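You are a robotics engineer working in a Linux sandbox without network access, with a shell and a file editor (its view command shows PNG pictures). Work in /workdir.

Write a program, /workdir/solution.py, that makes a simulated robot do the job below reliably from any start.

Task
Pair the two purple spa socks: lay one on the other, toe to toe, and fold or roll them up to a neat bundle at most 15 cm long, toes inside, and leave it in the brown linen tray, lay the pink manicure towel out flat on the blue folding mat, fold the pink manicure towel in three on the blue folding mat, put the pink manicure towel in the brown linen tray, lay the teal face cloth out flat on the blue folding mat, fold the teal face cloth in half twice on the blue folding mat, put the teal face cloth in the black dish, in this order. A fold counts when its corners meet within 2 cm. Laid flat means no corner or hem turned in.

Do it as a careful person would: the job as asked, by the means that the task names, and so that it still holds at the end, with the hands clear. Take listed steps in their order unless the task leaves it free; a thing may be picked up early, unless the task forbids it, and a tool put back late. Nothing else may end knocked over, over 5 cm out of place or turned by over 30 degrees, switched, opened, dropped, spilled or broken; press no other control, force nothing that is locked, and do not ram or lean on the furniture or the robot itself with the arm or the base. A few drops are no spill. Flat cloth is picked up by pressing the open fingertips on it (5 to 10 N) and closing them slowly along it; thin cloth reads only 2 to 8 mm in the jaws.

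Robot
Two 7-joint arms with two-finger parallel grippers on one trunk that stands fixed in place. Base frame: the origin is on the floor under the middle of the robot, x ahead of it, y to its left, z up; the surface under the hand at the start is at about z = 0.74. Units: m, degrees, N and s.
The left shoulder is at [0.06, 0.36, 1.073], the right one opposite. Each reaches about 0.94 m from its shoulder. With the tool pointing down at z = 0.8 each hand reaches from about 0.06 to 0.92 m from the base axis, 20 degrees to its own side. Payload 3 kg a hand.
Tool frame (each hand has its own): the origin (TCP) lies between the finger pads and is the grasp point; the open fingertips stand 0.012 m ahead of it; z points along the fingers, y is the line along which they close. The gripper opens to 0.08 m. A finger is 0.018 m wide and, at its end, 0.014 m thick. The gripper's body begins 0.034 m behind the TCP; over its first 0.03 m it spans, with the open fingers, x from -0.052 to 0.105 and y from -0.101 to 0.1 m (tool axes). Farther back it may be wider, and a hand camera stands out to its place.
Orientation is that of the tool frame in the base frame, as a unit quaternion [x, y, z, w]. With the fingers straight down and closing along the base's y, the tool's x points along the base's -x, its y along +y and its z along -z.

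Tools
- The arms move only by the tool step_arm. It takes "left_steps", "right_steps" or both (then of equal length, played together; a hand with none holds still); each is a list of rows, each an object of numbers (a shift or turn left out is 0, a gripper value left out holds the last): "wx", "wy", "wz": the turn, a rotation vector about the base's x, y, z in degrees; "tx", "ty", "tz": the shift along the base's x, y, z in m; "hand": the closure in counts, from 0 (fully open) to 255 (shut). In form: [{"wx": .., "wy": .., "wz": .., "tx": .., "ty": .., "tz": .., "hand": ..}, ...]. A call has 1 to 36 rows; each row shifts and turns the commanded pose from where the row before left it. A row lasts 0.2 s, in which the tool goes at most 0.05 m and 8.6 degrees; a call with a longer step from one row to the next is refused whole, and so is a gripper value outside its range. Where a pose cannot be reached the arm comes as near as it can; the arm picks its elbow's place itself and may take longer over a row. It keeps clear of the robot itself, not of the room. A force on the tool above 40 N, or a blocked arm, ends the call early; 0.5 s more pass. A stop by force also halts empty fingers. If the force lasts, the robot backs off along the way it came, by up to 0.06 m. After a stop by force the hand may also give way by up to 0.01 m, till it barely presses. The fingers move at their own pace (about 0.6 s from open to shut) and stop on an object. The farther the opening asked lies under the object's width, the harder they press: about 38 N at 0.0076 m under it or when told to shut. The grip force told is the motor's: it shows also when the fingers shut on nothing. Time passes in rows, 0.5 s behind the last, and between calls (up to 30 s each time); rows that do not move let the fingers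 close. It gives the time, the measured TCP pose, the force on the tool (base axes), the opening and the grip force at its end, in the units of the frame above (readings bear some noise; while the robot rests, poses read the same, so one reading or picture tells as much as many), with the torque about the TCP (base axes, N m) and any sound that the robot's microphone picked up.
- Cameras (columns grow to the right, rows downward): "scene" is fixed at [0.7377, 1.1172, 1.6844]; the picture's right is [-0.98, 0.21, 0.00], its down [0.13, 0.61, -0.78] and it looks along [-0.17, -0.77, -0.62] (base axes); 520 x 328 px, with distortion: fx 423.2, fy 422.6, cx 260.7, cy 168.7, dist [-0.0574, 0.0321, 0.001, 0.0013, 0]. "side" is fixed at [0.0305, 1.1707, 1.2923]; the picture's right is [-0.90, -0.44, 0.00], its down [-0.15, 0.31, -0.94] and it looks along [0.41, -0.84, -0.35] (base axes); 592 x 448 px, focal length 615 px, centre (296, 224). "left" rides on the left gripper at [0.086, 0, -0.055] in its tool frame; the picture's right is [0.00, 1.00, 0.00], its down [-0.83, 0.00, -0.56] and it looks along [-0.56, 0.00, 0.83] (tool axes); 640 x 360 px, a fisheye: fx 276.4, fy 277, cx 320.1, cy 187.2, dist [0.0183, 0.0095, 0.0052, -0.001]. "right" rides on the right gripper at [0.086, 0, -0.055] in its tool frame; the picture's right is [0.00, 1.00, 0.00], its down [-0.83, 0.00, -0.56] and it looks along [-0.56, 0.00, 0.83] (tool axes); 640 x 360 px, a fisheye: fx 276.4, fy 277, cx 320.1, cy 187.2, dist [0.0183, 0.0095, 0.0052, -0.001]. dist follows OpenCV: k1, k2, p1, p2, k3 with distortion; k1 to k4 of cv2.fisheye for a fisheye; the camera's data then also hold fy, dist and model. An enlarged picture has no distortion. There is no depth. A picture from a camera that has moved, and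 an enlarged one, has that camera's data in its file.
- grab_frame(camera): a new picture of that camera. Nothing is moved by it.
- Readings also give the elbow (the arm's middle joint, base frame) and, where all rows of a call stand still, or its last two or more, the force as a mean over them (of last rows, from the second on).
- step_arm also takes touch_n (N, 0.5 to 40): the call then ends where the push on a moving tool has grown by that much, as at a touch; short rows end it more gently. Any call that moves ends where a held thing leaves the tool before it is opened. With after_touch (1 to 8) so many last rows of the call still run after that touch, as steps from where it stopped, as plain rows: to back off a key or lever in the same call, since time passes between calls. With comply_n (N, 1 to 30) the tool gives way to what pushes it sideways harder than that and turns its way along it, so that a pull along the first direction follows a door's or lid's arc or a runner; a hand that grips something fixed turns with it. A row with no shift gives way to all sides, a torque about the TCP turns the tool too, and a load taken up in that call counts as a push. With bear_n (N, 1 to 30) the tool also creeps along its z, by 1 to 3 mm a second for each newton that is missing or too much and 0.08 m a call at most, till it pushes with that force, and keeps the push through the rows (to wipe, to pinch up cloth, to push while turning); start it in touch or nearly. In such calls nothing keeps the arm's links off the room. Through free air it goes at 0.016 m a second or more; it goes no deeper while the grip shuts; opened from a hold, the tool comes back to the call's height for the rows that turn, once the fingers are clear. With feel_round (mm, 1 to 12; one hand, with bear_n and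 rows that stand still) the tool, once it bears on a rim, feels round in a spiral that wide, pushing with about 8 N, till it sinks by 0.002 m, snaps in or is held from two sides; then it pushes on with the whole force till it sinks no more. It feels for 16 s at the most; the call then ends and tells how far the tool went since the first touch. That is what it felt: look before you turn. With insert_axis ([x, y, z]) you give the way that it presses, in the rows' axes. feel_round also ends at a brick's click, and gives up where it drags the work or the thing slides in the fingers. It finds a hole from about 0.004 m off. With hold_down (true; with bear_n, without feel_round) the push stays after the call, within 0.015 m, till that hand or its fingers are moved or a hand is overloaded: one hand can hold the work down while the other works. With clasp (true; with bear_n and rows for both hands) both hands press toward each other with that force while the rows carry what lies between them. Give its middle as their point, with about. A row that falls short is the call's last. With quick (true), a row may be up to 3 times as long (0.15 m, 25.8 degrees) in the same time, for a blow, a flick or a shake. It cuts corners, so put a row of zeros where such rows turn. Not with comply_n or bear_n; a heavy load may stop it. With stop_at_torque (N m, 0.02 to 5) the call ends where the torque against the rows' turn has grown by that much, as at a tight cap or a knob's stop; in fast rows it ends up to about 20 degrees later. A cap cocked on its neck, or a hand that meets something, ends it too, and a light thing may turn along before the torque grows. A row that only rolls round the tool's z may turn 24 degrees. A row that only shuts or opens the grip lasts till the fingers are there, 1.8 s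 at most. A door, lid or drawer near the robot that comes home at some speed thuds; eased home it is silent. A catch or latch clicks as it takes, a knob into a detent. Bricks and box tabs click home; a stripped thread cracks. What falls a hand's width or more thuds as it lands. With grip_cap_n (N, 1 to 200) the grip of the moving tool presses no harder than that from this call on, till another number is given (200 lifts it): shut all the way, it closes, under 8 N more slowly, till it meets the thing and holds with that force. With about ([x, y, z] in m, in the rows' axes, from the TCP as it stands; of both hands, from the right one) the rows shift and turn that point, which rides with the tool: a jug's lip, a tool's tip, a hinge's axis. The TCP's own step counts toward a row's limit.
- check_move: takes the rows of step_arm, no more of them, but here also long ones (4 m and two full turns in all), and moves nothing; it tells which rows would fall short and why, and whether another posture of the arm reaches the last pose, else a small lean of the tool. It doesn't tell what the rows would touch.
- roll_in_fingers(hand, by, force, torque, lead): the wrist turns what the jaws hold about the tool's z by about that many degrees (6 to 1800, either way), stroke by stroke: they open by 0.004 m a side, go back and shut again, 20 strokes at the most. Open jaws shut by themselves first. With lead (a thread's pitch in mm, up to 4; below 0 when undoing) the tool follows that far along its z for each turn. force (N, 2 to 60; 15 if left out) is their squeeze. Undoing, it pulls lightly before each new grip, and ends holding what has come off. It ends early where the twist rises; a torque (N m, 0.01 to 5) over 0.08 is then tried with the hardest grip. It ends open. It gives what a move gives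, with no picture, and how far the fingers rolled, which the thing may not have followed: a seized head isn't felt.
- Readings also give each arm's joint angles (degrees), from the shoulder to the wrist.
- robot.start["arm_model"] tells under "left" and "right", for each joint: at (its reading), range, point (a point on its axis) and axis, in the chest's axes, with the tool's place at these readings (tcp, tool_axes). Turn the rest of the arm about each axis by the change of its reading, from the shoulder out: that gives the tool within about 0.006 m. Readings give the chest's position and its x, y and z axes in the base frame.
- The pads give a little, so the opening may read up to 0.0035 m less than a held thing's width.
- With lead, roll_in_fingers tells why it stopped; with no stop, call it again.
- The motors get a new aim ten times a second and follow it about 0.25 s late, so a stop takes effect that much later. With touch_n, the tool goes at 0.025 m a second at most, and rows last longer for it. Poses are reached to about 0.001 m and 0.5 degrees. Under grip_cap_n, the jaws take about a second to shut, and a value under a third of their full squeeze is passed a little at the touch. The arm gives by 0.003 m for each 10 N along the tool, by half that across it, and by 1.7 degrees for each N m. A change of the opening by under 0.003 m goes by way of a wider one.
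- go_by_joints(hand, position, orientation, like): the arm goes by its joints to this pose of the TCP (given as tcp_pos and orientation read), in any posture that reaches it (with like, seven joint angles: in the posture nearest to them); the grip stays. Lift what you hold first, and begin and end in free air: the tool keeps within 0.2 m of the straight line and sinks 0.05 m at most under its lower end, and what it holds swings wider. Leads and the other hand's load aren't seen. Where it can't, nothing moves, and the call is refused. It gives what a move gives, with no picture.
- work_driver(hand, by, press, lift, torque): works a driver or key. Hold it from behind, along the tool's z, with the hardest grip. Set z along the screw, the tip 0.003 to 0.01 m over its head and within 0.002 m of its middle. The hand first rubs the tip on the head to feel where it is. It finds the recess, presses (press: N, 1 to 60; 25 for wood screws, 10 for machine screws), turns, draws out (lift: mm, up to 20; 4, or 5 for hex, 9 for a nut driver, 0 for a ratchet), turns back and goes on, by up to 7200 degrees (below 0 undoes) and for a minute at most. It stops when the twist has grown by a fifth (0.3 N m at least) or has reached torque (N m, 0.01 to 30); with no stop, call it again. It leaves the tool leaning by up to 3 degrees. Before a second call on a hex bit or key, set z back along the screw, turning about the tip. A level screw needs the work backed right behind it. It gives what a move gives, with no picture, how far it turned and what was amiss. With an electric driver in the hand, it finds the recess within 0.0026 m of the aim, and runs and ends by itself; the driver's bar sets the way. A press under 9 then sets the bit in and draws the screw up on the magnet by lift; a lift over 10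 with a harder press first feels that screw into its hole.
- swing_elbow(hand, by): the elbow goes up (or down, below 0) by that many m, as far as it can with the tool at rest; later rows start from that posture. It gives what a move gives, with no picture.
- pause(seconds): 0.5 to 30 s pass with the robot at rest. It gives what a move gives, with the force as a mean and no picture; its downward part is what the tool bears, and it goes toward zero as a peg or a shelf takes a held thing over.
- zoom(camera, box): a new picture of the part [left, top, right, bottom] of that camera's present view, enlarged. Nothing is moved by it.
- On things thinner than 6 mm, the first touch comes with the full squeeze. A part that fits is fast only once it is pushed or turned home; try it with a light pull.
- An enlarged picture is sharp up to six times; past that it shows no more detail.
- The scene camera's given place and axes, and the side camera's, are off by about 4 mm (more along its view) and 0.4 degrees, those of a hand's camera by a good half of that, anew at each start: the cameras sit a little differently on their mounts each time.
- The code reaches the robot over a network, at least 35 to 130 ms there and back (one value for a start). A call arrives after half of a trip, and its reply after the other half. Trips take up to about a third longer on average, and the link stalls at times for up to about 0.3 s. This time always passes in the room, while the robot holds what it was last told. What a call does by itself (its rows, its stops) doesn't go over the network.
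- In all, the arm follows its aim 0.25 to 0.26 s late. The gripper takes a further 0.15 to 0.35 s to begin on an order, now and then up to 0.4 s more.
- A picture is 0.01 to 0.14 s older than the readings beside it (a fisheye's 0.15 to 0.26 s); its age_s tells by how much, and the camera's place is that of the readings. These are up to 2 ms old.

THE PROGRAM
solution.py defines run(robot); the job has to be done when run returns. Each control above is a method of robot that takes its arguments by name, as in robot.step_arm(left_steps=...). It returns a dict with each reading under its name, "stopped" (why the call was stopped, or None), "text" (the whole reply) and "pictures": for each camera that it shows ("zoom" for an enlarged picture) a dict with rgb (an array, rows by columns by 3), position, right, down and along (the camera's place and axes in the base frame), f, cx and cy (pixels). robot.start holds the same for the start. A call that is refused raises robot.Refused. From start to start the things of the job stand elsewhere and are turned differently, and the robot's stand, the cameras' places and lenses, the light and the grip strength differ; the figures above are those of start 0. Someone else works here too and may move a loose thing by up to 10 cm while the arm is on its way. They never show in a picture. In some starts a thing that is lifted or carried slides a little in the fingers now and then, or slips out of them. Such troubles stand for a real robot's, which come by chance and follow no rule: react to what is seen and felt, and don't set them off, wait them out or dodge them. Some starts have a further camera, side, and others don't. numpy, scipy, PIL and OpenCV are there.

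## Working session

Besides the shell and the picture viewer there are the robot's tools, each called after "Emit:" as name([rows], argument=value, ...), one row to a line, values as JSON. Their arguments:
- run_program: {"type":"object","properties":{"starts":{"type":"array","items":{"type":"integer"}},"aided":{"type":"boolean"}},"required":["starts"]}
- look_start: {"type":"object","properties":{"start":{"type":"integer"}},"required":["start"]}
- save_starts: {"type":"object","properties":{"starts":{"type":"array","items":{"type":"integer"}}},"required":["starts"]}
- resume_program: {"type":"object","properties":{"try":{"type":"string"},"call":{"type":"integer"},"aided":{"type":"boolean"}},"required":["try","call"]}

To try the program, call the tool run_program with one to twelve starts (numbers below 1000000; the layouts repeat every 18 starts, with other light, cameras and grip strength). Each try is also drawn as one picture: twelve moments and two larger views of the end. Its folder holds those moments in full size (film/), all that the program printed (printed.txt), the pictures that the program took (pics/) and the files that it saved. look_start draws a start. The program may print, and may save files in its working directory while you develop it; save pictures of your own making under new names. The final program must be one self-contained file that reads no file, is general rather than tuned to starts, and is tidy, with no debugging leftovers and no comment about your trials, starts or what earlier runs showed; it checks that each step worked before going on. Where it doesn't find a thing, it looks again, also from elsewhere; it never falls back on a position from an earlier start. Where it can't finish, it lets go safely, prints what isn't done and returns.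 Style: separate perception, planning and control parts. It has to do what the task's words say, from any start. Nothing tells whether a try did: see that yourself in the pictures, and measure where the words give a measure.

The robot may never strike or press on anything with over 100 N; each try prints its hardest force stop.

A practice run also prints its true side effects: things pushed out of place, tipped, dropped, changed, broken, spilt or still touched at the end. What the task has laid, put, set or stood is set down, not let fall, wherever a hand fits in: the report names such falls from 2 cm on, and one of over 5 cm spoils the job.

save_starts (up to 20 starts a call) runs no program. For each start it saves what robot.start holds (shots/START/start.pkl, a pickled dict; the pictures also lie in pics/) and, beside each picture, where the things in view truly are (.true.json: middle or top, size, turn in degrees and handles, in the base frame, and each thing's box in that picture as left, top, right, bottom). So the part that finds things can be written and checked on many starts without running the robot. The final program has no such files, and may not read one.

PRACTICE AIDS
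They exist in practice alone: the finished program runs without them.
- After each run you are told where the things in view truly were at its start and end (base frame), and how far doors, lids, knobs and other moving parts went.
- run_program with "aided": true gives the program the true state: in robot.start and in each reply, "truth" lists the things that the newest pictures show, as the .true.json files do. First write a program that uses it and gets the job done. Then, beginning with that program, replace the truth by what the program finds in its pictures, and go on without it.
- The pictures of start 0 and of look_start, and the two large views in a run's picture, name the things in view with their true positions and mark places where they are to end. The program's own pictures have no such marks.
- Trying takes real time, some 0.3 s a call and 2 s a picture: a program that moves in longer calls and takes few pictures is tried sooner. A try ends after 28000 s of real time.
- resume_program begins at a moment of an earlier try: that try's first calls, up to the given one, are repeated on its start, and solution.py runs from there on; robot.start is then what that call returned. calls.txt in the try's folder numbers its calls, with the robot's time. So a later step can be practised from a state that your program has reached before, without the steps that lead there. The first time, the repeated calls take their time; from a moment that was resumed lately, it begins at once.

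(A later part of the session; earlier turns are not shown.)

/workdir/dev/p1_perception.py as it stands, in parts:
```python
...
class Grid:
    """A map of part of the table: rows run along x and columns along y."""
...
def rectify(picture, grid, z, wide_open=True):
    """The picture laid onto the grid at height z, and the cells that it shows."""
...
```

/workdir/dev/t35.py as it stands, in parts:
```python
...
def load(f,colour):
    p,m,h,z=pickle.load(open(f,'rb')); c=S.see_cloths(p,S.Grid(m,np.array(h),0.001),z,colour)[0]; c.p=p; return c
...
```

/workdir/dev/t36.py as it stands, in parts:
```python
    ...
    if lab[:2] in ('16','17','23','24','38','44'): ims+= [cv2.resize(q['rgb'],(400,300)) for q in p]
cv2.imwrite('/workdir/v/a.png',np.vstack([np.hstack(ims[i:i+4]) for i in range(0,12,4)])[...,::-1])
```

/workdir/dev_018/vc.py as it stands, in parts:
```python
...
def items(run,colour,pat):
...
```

```bash
cd /workdir; ls; ls runs | sed 's/_start.*//' | uniq -c | tr '\n' ' '; echo; grep -n "_TOW = \|^FACE_CLOTH_FOLDS\|^TOWEL_FOLDS" -r dev_0*/p2_planning.py dev/old_p*.py | cut -c1-260; cat dev/r13.py dev/r12.py | grep -n "V.update\|Tow(" | cut -c1-260; cat dev/r9.py | head -60 | cut -c1-200
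```

```text
__pycache__
dev
dev_015
dev_017
dev_018
pics
runs
shots
solution.py
start0
v
      1 002       4 003      12 004      12 005       1 006       1 007       6 008      12 009      12 010      12 011      12 013      12 014      12 015      12 016      12 017      12 018      12 019 
dev_015/p2_planning.py:357:TOWEL_FOLDS = (Fold(Y, 2 / 3, 1, 0.013, beyond=-0.006), Fold(-Y, 1.0, 1, 0.023, lead=0.006))
dev_015/p2_planning.py:358:FACE_CLOTH_FOLDS = (Fold(Y, 1.0, 1, 0.013, aside=0.008), Fold(X, 1.0, 2, 0.028, beyond=-0.009, lead=0.005))
dev_015/p2_planning.py:391:TOWEL_TOW = Tow(TRAY, 0.075, 0.034, 0.14, 0.0)
dev_015/p2_planning.py:392:FACE_CLOTH_TOW = Tow(DISH, 0.06, 0.026, 0.08, 0.013)
dev_017/p2_planning.py:382:TOWEL_FOLDS = (Fold(Y, 2 / 3, 1, 0.013, beyond=(-0.006, -0.006)), Fold(-Y, 1.0, 1, 0.023, lead=0.002))
dev_017/p2_planning.py:383:FACE_CLOTH_FOLDS = (Fold(-X, 1.0, 1, 0.013, aside=0.009), Fold(Y, 1.0, 2, 0.028, beyond=(-0.011, -0.004), lead=-0.002))
dev_017/p2_planning.py:417:TOWEL_TOW = Tow(TRAY, 3.0, 0.075, 0.034, 0.14, 0.008)
dev_017/p2_planning.py:418:FACE_CLOTH_TOW = Tow(DISH, 8.0, 0.06, 0.026, 0.08, 0.013)
dev_018/p2_planning.py:404:TOWEL_FOLDS = (Fold(Y, 2 / 3, 1, 0.013, beyond=(-0.006, -0.006), spread=(0.004, 0)), Fold(-Y, 1.0, 1, 0.023, lead=0.002))
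dev_018/p2_planning.py:405:FACE_CLOTH_FOLDS = (Fold(-X, 1.0, 1, 0.013, beyond=(-0.004, -0.004), aside=0.009, spread=(0.002, 0.008)),
dev_018/p2_planning.py:464:TOWEL_TOW = Tow(TRAY, X, 3.0, 0.075, 0.034, 0.14, 0.008)
dev_018/p2_planning.py:465:FACE_CLOTH_TOW = Tow(DISH, X, 8.0, 0.06, 0.026, 0.08, 0.013)
dev/old_p2.py:294:TOWEL_FOLDS = (Fold(Y, 2 / 3, -0.005, 1, 2), Fold(-Y, 1.0, 0.0, 1, 2))
dev/old_p2.py:295:FACE_CLOTH_FOLDS = (Fold(Y, 1.0, 0.0, 1, 2, -4.0), Fold(X, 1.0, 0.0, 2, 1))
27:    V.update(tol=0.04,cap=800,spying=1)
39:        else: V.update(cap=900,tol=0.025); _run(robot)
112:            V.update({0:dict(bundle='spine'),2:dict(bundle='across',direct=0),4:dict(bundle='spine',bite=0.015),12:dict(bundle='across')}[s])
STARTS=[0,1,2,3,4,7,8,9,12,13,16,17]
def run(robot):
    arms,mat,tray,dish,V=setup(robot); s=STARTS.index(startno()); k=s//2; linen=(TOWEL,FACE_CLOTH)[s%2]
    try:
        V.update(k=k,w=(0.05,0.06)[k%2],fw=(0.05,0.055)[k//3],two=k%2==0,cw=0.06)
        if linen is TOWEL:
            V.update(by=(-X,X,-X,X,-X,X)[k],lift=(0.07,0.07,0.12,0.12,0,0)[k]); V['to']=-90 if V['lift'] else heading(V['by'])
            goal=tray+(V['by']*0.06 if V['lift'] else Y*0.06)
        else: V.update(by=X if k<4 else -X,lift=0,to=0 if k<4 else 180); goal=dish
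        note({k:v for k,v in V.items() if k!='c'})
        cl,o=flatten(arms,linen,mat,V)
        if cl is not None:
            cl,o=fold_linen(arms,linen,mat,cl,o,V)
            stow(arms,linen,cl,o,goal,V['trayyaw'] if linen is TOWEL else V['dishyaw'],V)
    except Exception: note(traceback.format_exc())
    try:
        S={0:('one',.15,.07,.15,.07),1:('one',.15,.12,.15,.12),2:('one',.22,.07,.22,.07),4:('one',.22,.12,.22,.12),7:('one',.035,0,.035,0),8:('one',.05,0,.22,.10),9:('slide',0,0,0,0),13:('one',.09,.08
           3:('two',.18,.1,.13,.10),12:('two',.18,.1,.13,.06),17:('two',.18,.1,.10,.10),16:('two',.18,.1,.16,.10)}[startno()]
        V=dict(zip(('how','h1','o1','h','over'),S)); note('SOCKS',V)
        socks(arms,mat,tray,V)
    except Exception: note(traceback.format_exc())
```

```bash
cd /workdir; grep -h "CYCLE\|STOWED\|FULL" runs/01[4-7]_*/log.txt | sed 's/\[[0-9|s]*\] //' | cut -c1-150 | head -90
```

```text
CYCLE 0 {'tol': 0.04, 'cap': 800, 'spying': 1, 'bite2': 0.06, 'nudge': 2.0, 'probes': [(12, 0), (-12, 0)]}
CYCLE 1 {'tol': 0.04, 'cap': 800, 'spying': 1, 'bite2': 0.045, 'nudge': 1.0, 'probes': [(0, 12), (0, -12)], 'spy': 0}
CYCLE 0 {'tol': 0.04, 'cap': 800, 'spying': 1, 'bite2': 0.06, 'nudge': 1.0, 'probes': [(12, 0), (-12, 0)]}
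CYCLE 1 {'tol': 0.04, 'cap': 800, 'spying': 1, 'bite2': 0.045, 'nudge': 3.5, 'probes': [(0, 12), (0, -12)], 'spy': 0}
CYCLE 0 {'tol': 0.04, 'cap': 800, 'spying': 1, 'bite2': 0.045, 'nudge': 3.5, 'probes': [(-12, 0), (0, 12)]}
    note('CYCLE',cycle,dict(V)); t.perform(); note('RESULT done',_D['T'])
CYCLE 0 {'tol': 0.04, 'cap': 800, 'spying': 1, 'bite2': 0.06, 'nudge': 2.0, 'probes': [(0, 12), (0, -12)]}
CYCLE 1 {'tol': 0.04, 'cap': 800, 'spying': 1, 'bite2': 0.045, 'nudge': 1.0, 'probes': [(12, 0), (-12, 0)], 'spy': 0}
    note('CYCLE',cycle,dict(V)); t.perform(); note('RESULT done',_D['T'])
CYCLE 0 {'tol': 0.04, 'cap': 800, 'spying': 1, 'bite2': 0.045, 'nudge': 1.0, 'probes': [(-12, 0), (0, 12)]}
CYCLE 0 {'tol': 0.04, 'cap': 800, 'spying': 1, 'bite2': 0.06, 'nudge': 3.5, 'probes': [(0, 12), (0, -12)]}
    note('CYCLE',cycle,dict(V)); t.perform(); note('RESULT done',_D['T'])
CYCLE 0 {'tol': 0.04, 'cap': 800, 'spying': 1, 'bite2': 0.045, 'nudge': 2.0, 'probes': [(0, -12), (12, 0)]}
CYCLE 1 {'tol': 0.04, 'cap': 800, 'spying': 1, 'bite2': 0.06, 'nudge': 1.0, 'probes': [(-12, 0), (0, 12)], 'spy': 0}
FULL {'cap': 1500, 'bite1': 0.055}
CYCLE 0 {'cap': 1300, 'towbite': 0.05, 'sweep': 1, 'bite1': 0.055}
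CYCLE 1 {'cap': 1300, 'towbite': 0.06, 'sweep': 0, 'bite1': 0.045}
CYCLE 2 {'cap': 1300, 'towbite': 0.05, 'sweep': 0, 'bite1': 0.055}
CYCLE 3 {'cap': 1300, 'towbite': 0.06, 'sweep': 1, 'bite1': 0.045}
FULL {'cap': 1500, 'bite1': 0.045}
CYCLE 0 {'cap': 1300, 'towbite': 0.06, 'sweep': 0, 'bite1': 0.045}
CYCLE 1 {'cap': 1300, 'towbite': 0.05, 'sweep': 0, 'bite1': 0.055}
FULL {'cap': 1500, 'bite1': 0.055}
CYCLE 0 {'cap': 1300, 'towbite': 0.05, 'sweep': 0, 'bite1': 0.045}
CYCLE 1 {'cap': 1300, 'towbite': 0.06, 'sweep': 1, 'bite1': 0.055}
CYCLE 2 {'cap': 1300, 'towbite': 0.05, 'sweep': 1, 'bite1': 0.045}
    note('CYCLE',cycle,dict(V)); t.perform(); note('RESULT done',_D['T'])
FULL {'cap': 1500, 'bite1': 0.045}
CYCLE 0 {'cap': 1300, 'towbite': 0.06, 'sweep': 0, 'bite1': 0.045}
CYCLE 1 {'cap': 1300, 'towbite': 0.05, 'sweep': 0, 'bite1': 0.055}
CYCLE 2 {'cap': 1300, 'towbite': 0.06, 'sweep': 1, 'bite1': 0.045}
CYCLE 3 {'cap': 1300, 'towbite': 0.05, 'sweep': 1, 'bite1': 0.055}
FULL {'cap': 1500, 'bite1': 0.055}
CYCLE 0 {'cap': 1300, 'towbite': 0.05, 'sweep': 0, 'bite1': 0.045}
CYCLE 1 {'cap': 1300, 'towbite': 0.06, 'sweep': 1, 'bite1': 0.055}
CYCLE 2 {'cap': 1300, 'towbite': 0.05, 'sweep': 1, 'bite1': 0.045}
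FULL {'cap': 1500, 'bite1': 0.045}
CYCLE 0 {'cap': 1300, 'towbite': 0.06, 'sweep': 1, 'bite1': 0.055}
CYCLE 1 {'cap': 1300, 'towbite': 0.05, 'sweep': 1, 'bite1': 0.045}
CYCLE 2 {'cap': 1300, 'towbite': 0.06, 'sweep': 0, 'bite1': 0.055}
    note('CYCLE',cycle,dict(V)); t.perform(); note('RESULT done',_D['T'])
```

```bash
cd /workdir/dev; for d in ../runs/018_*; do awk -v d=${d##*start} '/CYCLE/{m=$NF} /pinched/{p=$3} /pinch \{/{q=$0} /release/{r=$NF} /VERDICT /{if(m ~ /^C/) print d,m,"pic",p,"rel",r,$4,substr(q,index(q,"("))}' $d/log.txt; done
```

```text
54 C0 pic 49 rel 0.0113 False (0.7598, 0.0097, 42.4, 7.0)}
55 C0 pic 26 rel 0.0119 True (0.7607, 0.0074, 30.4, 8.7)}
56 C0 pic 21 rel 0.0114 True (0.7605, 0.0073, 16.3, 5.9)}
58 C1 pic 28 rel 0.0115 True (0.7609, 0.0073, 32.5, 10.8)}
59 C1 pic 7 rel 0.0115 True (0.7602, 0.0116, 32.6, 5.5)}
61 C0 pic 29 rel 0.0105 False (0.7599, 0.0068, 26.6, 8.1)}
63 C1 pic 40 rel 0.0104 False (0.7603, 0.0089, 33.6, 7.4)}
64 C1 pic 40 rel 0.0114 True (0.76, 0.0111, 20.8, 8.3)}
67 C0 pic 37 rel 0.0109 True (0.7608, 0.0087, 42.2, 5.8)}
68 C0 pic 10 rel 0.0097 False (0.7599, 0.0086, 11.6, 7.4)}
68 C1 pic 55 rel 0.0107 False (0.7602, 0.0085, 41.0, 5.6)}
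69 C1 pic 35 rel 0.0117 True (0.76, 0.0073, 23.2, 8.0)}
70 C1 pic 27 rel 0.0125 True (0.7602, 0.0125, 28.3, 5.9)}
```

```bash
cd /workdir/dev; cat > t40.py <<'EOF'
import cv2,numpy as np
L=[(54,49,'bad'),(61,29,'bad'),(63,40,'bad'),(68,10,'bad'),(68,55,'bad'),(67,37,'ok'),(55,26,'ok'),(56,21,'ok'),(58,28,'ok'),(59,7,'ok'),(69,35,'ok'),(70,27,'ok')]
ims=[]
for s,n,l in L:
    im=cv2.imread('/workdir/runs/018_start%d/m%03d_pinched.png'%(s,n)); im=cv2.resize(im,(400,int(400*im.shape[0]/im.shape[1])))
    o=np.zeros((330,400,3),np.uint8); o[:im.shape[0]]=im[:330]; cv2.putText(o,'%d %s'%(s,l),(3,20),0,0.6,(0,255,255),2); ims.append(o)
cv2.imwrite('/workdir/v/a.png',np.vstack([np.hstack(ims[i:i+4]) for i in range(0,12,4)]))
EOF
python3 t40.py; grep -n "pinched" ../dev_018/p4_job.py ../dev_018/p3_control.py | cut -c1-250
```

```text
../dev_018/p4_job.py:26:                paths[hand] += [pose, pinched(shared, poses)[hand]] + onward(hand, shared[hand], pose)
../dev_018/p4_job.py:434:        if V.get("after"): spy("side", arms.position(hand), 0.1, "pinched")  # DEV
../dev_018/p3_control.py:241:        """Let go with the fingertips on the cloth, so that the outer one smooths the pinched end out."""
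```

View /workdir/v/a.png

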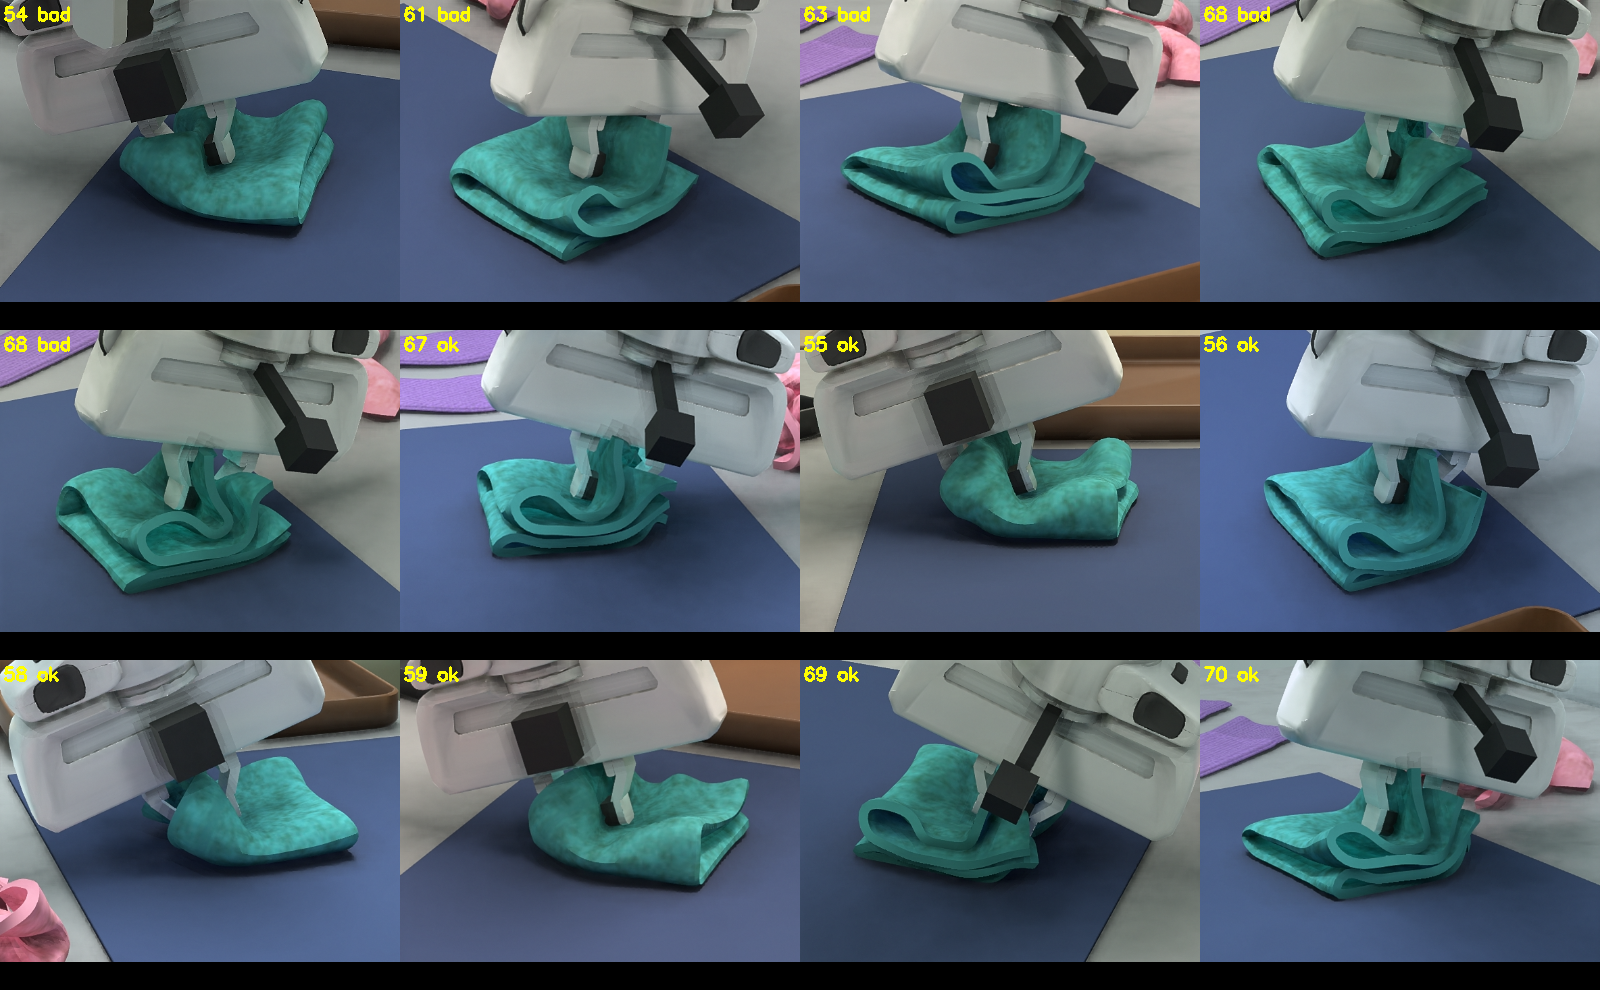

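```bash
cd /workdir; sed -n 360,392p dev_015/p2_planning.py; sed -n '/def stow/,/^def /p' dev_015/p4_job.py | tail -42 | cut -c1-170
```

```text
@dataclass(frozen=True)
class Tow:
    """How a folded cloth is towed by one raised end into its container."""
    container: Thing
    height: float       # of the fingertips over the mat on the way
    last_height: float  # and over the container's floor when they let go
    length: float       # how far behind the hand the cloth bears on the table
    beyond: float       # how much further the hand goes, as the cloth falls back

    @staticmethod
    def grip(outline, lead):
        a, b, c, d = outline.facing(lead)
        return Grip.at_edge((a + b) / 2, unit(a + b - c - d), MAT_Z + 0.022, 0.06)

    def approach(self, hand, start, outward, stops):
        """Poses that raise the end and tow it through some places, the hand turning as the cloth does."""
        first = start.moved_to(start.xy - outward * self.height / 3.5, MAT_Z + FINGERTIP + self.height)
        tail, poses = first.xy - outward * self.length, [first]
        for before, after in zip([first.xy] + stops, stops):
            for place in np.linspace(before, after, int(dist(before, after) / 0.04) + 2)[1:]:
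                tail = place + unit(tail - place) * self.length
                poses.append(Pose(at(place, first.position[2]), first.yaw + turn_between(outward, place - tail)))
        return [within_reach(hand, pose, 6.0) for pose in poses]

    def landing(self, hand, end, way, yaw):
        """Poses that bring the held end in that way and lower it at end."""
        last = Pose(at(end + way * self.beyond, FLOOR_Z + FINGERTIP + self.last_height), yaw)
        return [within_reach(hand, pose, 6.0) for pose in (last.moved_to(last.xy - way * 0.05, MAT_Z + FINGERTIP + self.height), last)]


TOWEL_TOW = Tow(TRAY, 0.075, 0.034, 0.14, 0.0)
FACE_CLOTH_TOW = Tow(DISH, 0.06, 0.026, 0.08, 0.013)
    def stow(self):
        """Bring the folded cloth into its container; True if it lies there still folded."""
        outline, lead = self.cloths[0].outline, X
        folded = np.sort(outline.sides)
        for _ in range(5):
            container = self.eyes.locate(self.tow.container)
            note("clearance", container.clearance(outline.corners))  # DEV
            if container.clearance(outline.corners) > -0.005:
                return True
            lead = self.tow_in(outline, container, lead)
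            tag("stowed")  # DEV
            outline = self.watch().outline
            note("stowed", (np.sort(outline.sides) - folded).round(4), "stray %.4f" % outline.stray, "off", (outline.middle - berth(self.tow.container, container, self.ey
            spy("scene", at(outline.middle, 0.76), 0.17, "stowed_s")  # DEV
            if outline.stray > 0.025 or np.abs(np.sort(outline.sides) - folded).max() > V.get("tol", 0.02):
                break
        return False

    def tow_in(self, outline, container, lead):
        """Tow the cloth into the container by the end that faces lead; returns the way that end faces then."""
        arms, hand, tow = self.arms, "right", self.tow
        goal, way, stops = berth(tow.container, container, self.eyes.mat)
        if container.clearance(outline.middle) > 0:
            lead = way = way if (goal - outline.middle) @ way > -0.01 else -way
            stops = []
        grip = tow.grip(outline, lead)
        turn = turn_between(grip.outward, way)
        if not self.take_one(hand, grip, turn, thinnest=0.007):
            return lead
        start = arms.pose(hand)
        self.eyes.expect(self.thing, [outline.middle, goal], 0.17)
        if arms.carry({hand: tow.approach(hand, start, grip.outward, stops)}, 0.1, settle=1):
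            spy("scene", arms.position(hand) - [0, -0.05, 0.04], 0.2, "carried")  # DEV
            if stops:
                goal = goal + self.container_shift(hand, tow.container, container)
            self.eyes.expect(self.thing, [goal], self.thing.length / 2 - 0.01)
            if arms.carry({hand: tow.landing(hand, goal + way * dist(grip.point, outline.middle), way, start.yaw + turn)}, 0.1):
                arms.slip_off([hand], way, 0.012, 0.05)
        return turned(grip.outward, arms.pose(hand).yaw - start.yaw)


def do_job(arms, eyes, socks, linens):
```

```bash
cd /workdir; cat > dev/t41.py <<'EOF'
import sys,glob,re,numpy as np
for g in sys.argv[1].split(','):
  rows={}
  for run in sorted(glob.glob('/workdir/runs/'+g)):
    last=''; mode=''
    for l in open(run+'/log.txt'):
        m=re.search(r'pic \d+ (\w+)',l)
        if m: last=m.group(1)
        m=re.search(r'CYCLE \d+ (\w+)',l)
        if m: mode=m.group(1)[0]
        m=re.search(r'FLAP (\d) (None|\[\[.*?\]\]) gap (\S+) misfit (\S+).*top \S+ \S+ (.*)',l)
        if m and last.endswith('_fold'):
            raw=None if m.group(2)=='None' else [float(v) for v in m.group(5).strip('[]').split()]
            rows.setdefault((last[:4],m.group(1),mode),[]).append((run[-2:],eval(m.group(2)),raw,float(m.group(3)),float(m.group(4))))
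  for k,v in sorted(rows.items()):
    ok=[r for r in v if r[1] and r[4]<0.03]; E=np.array([np.r_[np.array(r[1])[:,0],np.array(r[1])[0,1],r[2]] for r in ok])
    print(g,k,len(v),'good',len(ok),'mean',E.mean(0).round(1),'sd',E.std(0).round(1))
    if len(sys.argv)>2 and k[0]+k[1]==sys.argv[2]: print(' ',[(r[0],[int(e[0]) for e in r[1]],int(r[1][0][1]),round(r[3]*1000),round(r[4]*1000)) if r[1] else (r[0],None,round(r[4]*1000)) for r in v])
EOF
python3 dev/t41.py '018_*,019_*' teal1
```

```text
018_* ('teal', '0', 'A') 15 good 14 mean [ 0.4 -3.4  0.3 -0.4 -3.4] sd [5.4 3.  4.3 6.2 3.3]
018_* ('teal', '0', 'B') 18 good 18 mean [ 0.9 -4.   0.3  1.  -3.3] sd [6.4 4.7 2.8 6.9 5.2]
018_* ('teal', '0', 'C') 15 good 14 mean [ 0.9 -3.4 -1.6  1.8 -3.4] sd [3.1 7.2 2.4 4.4 6.8]
018_* ('teal', '1', 'A') 14 good 14 mean [-4.6 -0.3 -0.6 -5.1  0.6] sd [4.  5.5 4.2 4.9 5.1]
  [('54', [-4, 6], -3, 13, 8), ('54', [-7, -5], -5, 15, 7), ('55', [2, -4], 4, 12, 8), ('56', [-4, -4], 7, 14, 8), ('58', [-8, 6], 0, 15, 8), ('59', [-11, -5], -3, 19, 8), ('61', [-1, -6], -3, 14, 8), ('63', [-3, 8], 3, 15, 3), ('63', [-5, -5], 7, 15, 12), ('67', [-10, -5], -3, 17, 7), ('68', [2, 10], -2, 17, 7), ('69', [-1, 1], -5, 10, 5), ('69', [-9, 3], -6, 18, 11), ('70', [-5, -4], 1, 12, 14)]
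018_* ('teal', '1', 'B') 17 good 17 mean [-2.1 -3.8  1.8 -4.6 -2. ] sd [3.8 3.6 4.2 5.2 3.1]
  [('54', [0, -7], 1, 14, 5), ('55', [-1, -8], 9, 18, 5), ('55', [5, -1], 4, 13, 7), ('56', [-5, -3], -2, 12, 11), ('58', [-7, -7], 3, 14, 7), ('58', [-6, -8], -2, 15, 9), ('59', [-3, -3], 7, 13, 3), ('61', [0, -6], 6, 15, 11), ('61', [3, 3], 0, 10, 5), ('63', [4, -4], 3, 12, 12), ('64', [0, -1], 10, 14, 8), ('67', [-7, -9], 4, 17, 7), ('68', [-7, 0], -3, 15, 6), ('69', [-5, -5], -3, 13, 9), ('69', [1, 1], -3, 9, 7), ('70', [-5, -7], -3, 14, 7), ('70', [-2, 0], 0, 9, 8)]
018_* ('teal', '1', 'C') 13 good 13 mean [-5.2 -3.   1.2 -6.2 -1.1] sd [4.1 4.1 2.9 4.8 4.1]
  [('54', [-8, -5], -2, 16, 10), ('55', [4, 4], 3, 12, 7), ('56', [-8, -6], 7, 17, 8), ('58', [-10, -1], -1, 17, 7), ('59', [-4, 3], -2, 11, 7), ('61', [-6, -4], 5, 14, 7), ('63', [-4, -5], 0, 12, 5), ('64', [-6, -10], 1, 17, 4), ('67', [0, -9], 3, 17, 7), ('68', [-12, -1], 3, 19, 8), ('68', [-7, -5], -1, 14, 8), ('69', [-3, 0], 2, 11, 8), ('70', [-3, 0], -3, 11, 7)]
019_* ('pink', '0', '') 16 good 13 mean [-1.1 -5.5  0.9 -1.1 -5.5] sd [5.7 7.6 2.6 5.7 7.6]
019_* ('pink', '1', '') 12 good 12 mean [-7.3 -3.7 -3.2 -7.8 -4.1] sd [5.1 3.8 3.1 5.2 4.7]
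019_* ('teal', '0', '') 27 good 26 mean [-0.6 -4.   1.2 -1.3 -4.2] sd [4.9 4.5 3.4 5.5 4.5]
019_* ('teal', '1', '') 26 good 26 mean [2.1 7.  3.5 2.8 7.1] sd [5.7 6.7 4.2 4.3 6.8]
  [('72', [1, -1], 2, 9, 7), ('72', [-3, 4], 5, 12, 6), ('72', [6, 2], 2, 13, 8), ('73', [4, 10], 2, 17, 6), ('77', [12, 17], 2, 24, 11), ('77', [4, 21], 2, 28, 13), ('77', [6, 9], 3, 16, 4), ('77', [-8, 17], -5, 25, 12), ('77', [7, 16], -1, 23, 8), ('80', [1, 0], 9, 13, 4), ('81', [6, 13], -1, 20, 6), ('81', [3, 5], 2, 12, 7), ('81', [1, 4], 1, 11, 7), ('83', [7, -1], 12, 19, 6), ('83', [-8, 4], 6, 16, 11), ('85', [4, 8], 3, 15, 8), ('85', [0, 12], -5, 20, 5), ('85', [5, 6], 6, 14, 6), ('86', [-12, 0], 11, 23, 9), ('86', [4, 3], 8, 14, 4), ('86', [7, 4], 11, 18, 12), ('87', [3, 8], 5, 16, 7), ('87', [-10, -4], 3, 18, 8), ('87', [5, -2], 3, 13, 5), ('89', [6, 17], 2, 24, 7), ('89', [3, 11], 2, 18, 4)]
```

```bash
cd /workdir; sed -n 403,408p dev_018/p2_planning.py; cat dev/mock.py | head -80; cat dev/t37.py; cat dev/t38.py | head -30
```

```text
# so the face cloth's first flap is laid a little aside and its second one a little short.
TOWEL_FOLDS = (Fold(Y, 2 / 3, 1, 0.013, beyond=(-0.006, -0.006), spread=(0.004, 0)), Fold(-Y, 1.0, 1, 0.023, lead=0.002))
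FACE_CLOTH_FOLDS = (Fold(-X, 1.0, 1, 0.013, beyond=(-0.004, -0.004), aside=0.009, spread=(0.002, 0.008)),
                    Fold(Y, 1.0, 2, 0.028, beyond=(-0.007, -0.003), lead=-0.003, spread=(0.007, 0.001)))


"""Dry run of solution.py with a kinematic stand-in; looks replay stored pictures."""
import sys,os,pickle,glob,numpy as np,shutil
from scipy.spatial.transform import Rotation as R
class Fake:
    class Refused(Exception): pass
    def __init__(s,n):
        s.start=pickle.load(open('/workdir/shots/%d/start.pkl'%(n%18),'rb')); s.s={k:v for k,v in s.start.items() if k!='pictures'}; s.calls=0
    def step_arm(s,**k):
        s.calls+=1
        for h in ('left','right'):
            rows=k.get(h+'_steps') or []; assert len(rows)<=36
            for r in rows:
                t=np.array([r.get(a,0) for a in ('tx','ty','tz')]); w=np.array([r.get(a,0) for a in ('wx','wy','wz')])
                assert np.linalg.norm(t)<=0.0501 and np.linalg.norm(w)<=8.6,(t,w)
                s.s[h+'_tcp_pos']=list(s.s[h+'_tcp_pos']+t); s.s[h+'_orientation']=list((R.from_rotvec(w,degrees=True)*R.from_quat(s.s[h+'_orientation'])).as_quat())
                if 'hand' in r: s.s[h+'_opening']=max(0.009,0.08*(1-r['hand']/255))
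            if rows: s.s[h+'_wrist_force']=[0,0,k.get('bear_n',0)]; s.s[h+'_grip_force']=30; n=len(rows)
        s.s['clock']+=n*0.2+0.5
        return dict(s.s,stopped=None,text='',pictures={})
    def check_move(s,**k):
        assert all(len(v)<=36 for v in k.values()),[len(v) for v in k.values()]
        return {'text':'every row is in reach'}
    def swing_elbow(s,**k): return dict(s.s)
    def go_by_joints(s,**k): return dict(s.s)
    def grab_frame(s,camera): return {'pictures':{camera:s.start['pictures'][camera]}}
    def zoom(s,camera,box): return {'pictures':{'zoom':s.start['pictures'][camera]}}
n=int(sys.argv[1]); d='/tmp/mock_start%d'%n; shutil.rmtree(d,ignore_errors=True); os.makedirs(d); os.chdir(d)
sys.path.insert(0,'/workdir'); import solution as S
Q={}
for a in sys.argv[2:]:
    for f in sorted(glob.glob('/workdir/runs/%s/d*.pkl'%a)):
        c=f.rsplit('_',1)[1][:-4]
        if c in S.COLOURS: Q.setdefault(c,[]).append(f)
SV=pickle.load(open('/workdir/runs/009_start%d/d001_survey.pkl'%(n%18 if n%18<12 else 0),'rb'))
def locate(self,thing):
    self.mat=S.find_thing(SV[0],S.MAT,None)[0]
    return [x for p in (SV[1],SV[3],SV[2]) for x in S.find_thing(p,thing,self.mat)][0]
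def watch(self,thing,stereo=True):
    self._look_at(self.mat.centre,np.array([0.2,0.2]),0.745); colour=thing.colour
    f=Q[colour].pop(0) if len(Q[colour])>1 else Q[colour][0]; S.note('  <',f[-24:])
    p,m,h,z=pickle.load(open(f,'rb')); S._D['T']=[np.zeros((4,3))]; return S.see_cloths(p,S.Grid(m,np.array(h),0.001),z,colour)
S.Eyes.locate=locate; S.Eyes.watch=watch; S.Eyes.shift_of=lambda *a:np.zeros(2); S.Arms.elbow_lean=lambda *a:0
if os.environ.get("NOADJ"): S.LinenTask.adjust_flap=lambda *a:True
r=Fake(n); S.run(r); print(open('log.txt').read()); print('calls',r.calls)
import sys,glob,pickle,re,numpy as np,cv2
sys.path.insert(0,'/workdir'); import solution as S
from vc import items
import os
for run in sorted(sum((glob.glob('/workdir/runs/'+g) for g in sys.argv[1].split(',')),[])):
    res=[]; mats=[]
    for f,lab in items(run,'pink','.')[1:12]:
        p,m,h,z=pickle.load(open(f,'rb')); g=S.Grid(m,np.array(h),0.003)
        rgb,seen=S.rectify(p[0],g,z); blue=S.colour_mask(rgb,'blue')&seen
        if blue.sum()<500: continue
        hull=cv2.fillConvexPoly(np.zeros(g.shape,np.uint8),cv2.convexHull(cv2.findNonZero(blue.astype(np.uint8))),1)>0
        cloth=hull&~blue&(rgb[...,0]>150)
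        res.append((rgb[cloth].min(1)>245).mean()); mats.append(np.median(rgb[blue][:,2]))
    if res: print(run[-11:],'white %.2f max %.2f mat %d'%(np.median(res),max(res),np.median(mats)),end=' | ')
print()
for f in sorted(glob.glob('/workdir/runs/019_start75/pics/*.png'))[:0]: print(f)
for f in sorted(glob.glob('/workdir/runs/019_start75/d*_wide.pkl')+glob.glob('/workdir/runs/019_start75/d*_near*.pkl')):
    q=pickle.load(open(f,'rb')); q=q[0] if isinstance(q,tuple) else q; rgb=q['rgb']; blue=S.colour_mask(rgb,'blue')
    print(f[-16:],q['position'].round(2),'mean %.0f centre %.0f'%(rgb.mean(),rgb[90:270,160:480].mean()),np.median(rgb[blue],0))
import sys,glob,json,numpy as np,cv2
sys.path.insert(0,'/workdir'); import solution as S
run='/workdir/runs/'+sys.argv[1]; mat=np.array(eval(sys.argv[2])); g=S.Grid(mat,np.array([0.16,0.23]),0.005); rows=[]
for f in sorted(glob.glob(run+'/pics/*.json')):
    if 'true' in f or 'scene' in f or 'side' in f: continue
    q=json.load(open(f)); q={k:(np.array(v) if isinstance(v,list) else v) for k,v in q.items()}; q['rgb']=cv2.imread(f[:-4]+'png')[...,::-1].copy()
    if 'position' not in q or q['position'][2]>1.5: continue
    rgb,seen=S.rectify(q,g,0.743); blue=S.colour_mask(rgb,'blue')&seen
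    if blue.sum()<300: continue
    print(f[-14:-5],q['position'].round(2),q['along'].round(2),'mean %.0f'%q['rgb'].mean(),'centre %.0f'%q['rgb'][90:270,160:480].mean(),'mat',np.median(rgb[blue][:,2]))
```

```bash
cd /workdir/dev; cat > t42.py <<'EOF'
import sys,glob,pickle,re,numpy as np,cv2
sys.path.insert(0,'/workdir'); import solution as S
from vc import items
ims=[]
for run in sorted(sum((glob.glob('/workdir/runs/'+g) for g in sys.argv[1].split(',')),[])):
    L=open(run+'/log.txt').read(); m=re.search(r'offset \w+ \S+ \[(.*?)\]',L)
    if not m: continue
    mat=np.array(m.group(1).split(),float); res=[]
    fs=sorted(glob.glob(run+'/d*_pink.pkl'))
    for f in fs[:40:2]:
        p,m,h,z=pickle.load(open(f,'rb')); g=S.Grid(mat,np.array([0.165,0.235]),0.003)
        for q in p:
            rgb,seen=S.rectify(q,g,z); white=(rgb.min(2)>245)&seen
            res.append(white.sum()*9e-6)
    if res: print(run[-11:],(np.percentile(res,[50,90,100])*1e4).round().astype(int),end=' | ')
EOF
python3 t42.py '015_*,016_*,017_*,019_*'
```

```text
/015_start0 [0 0 0] | 015_start10 [0 0 1] | 015_start16 [0 0 5] | /015_start2 [0 0 0] | /015_start7 [0 0 0] | 017_start30 [0 0 0] | 017_start32 [0 0 0] | 017_start34 [0 0 0] | 017_start36 [0 0 0] | 017_start38 [0 0 0] | 017_start40 [  0 104 742] | 019_start72 [0 0 0] | 019_start73 [0 0 0] | 019_start75 [260 550 900] | 019_start77 [0 0 0] | 019_start78 [0 0 0] | 019_start80 [0 2 8] | 019_start81 [ 0  0 10] | 019_start83 [0 0 0] | 019_start85 [0 1 9] | 019_start86 [0 0 0] | 019_start87 [0 0 0] | 019_start89 [0 0 2] | 
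```

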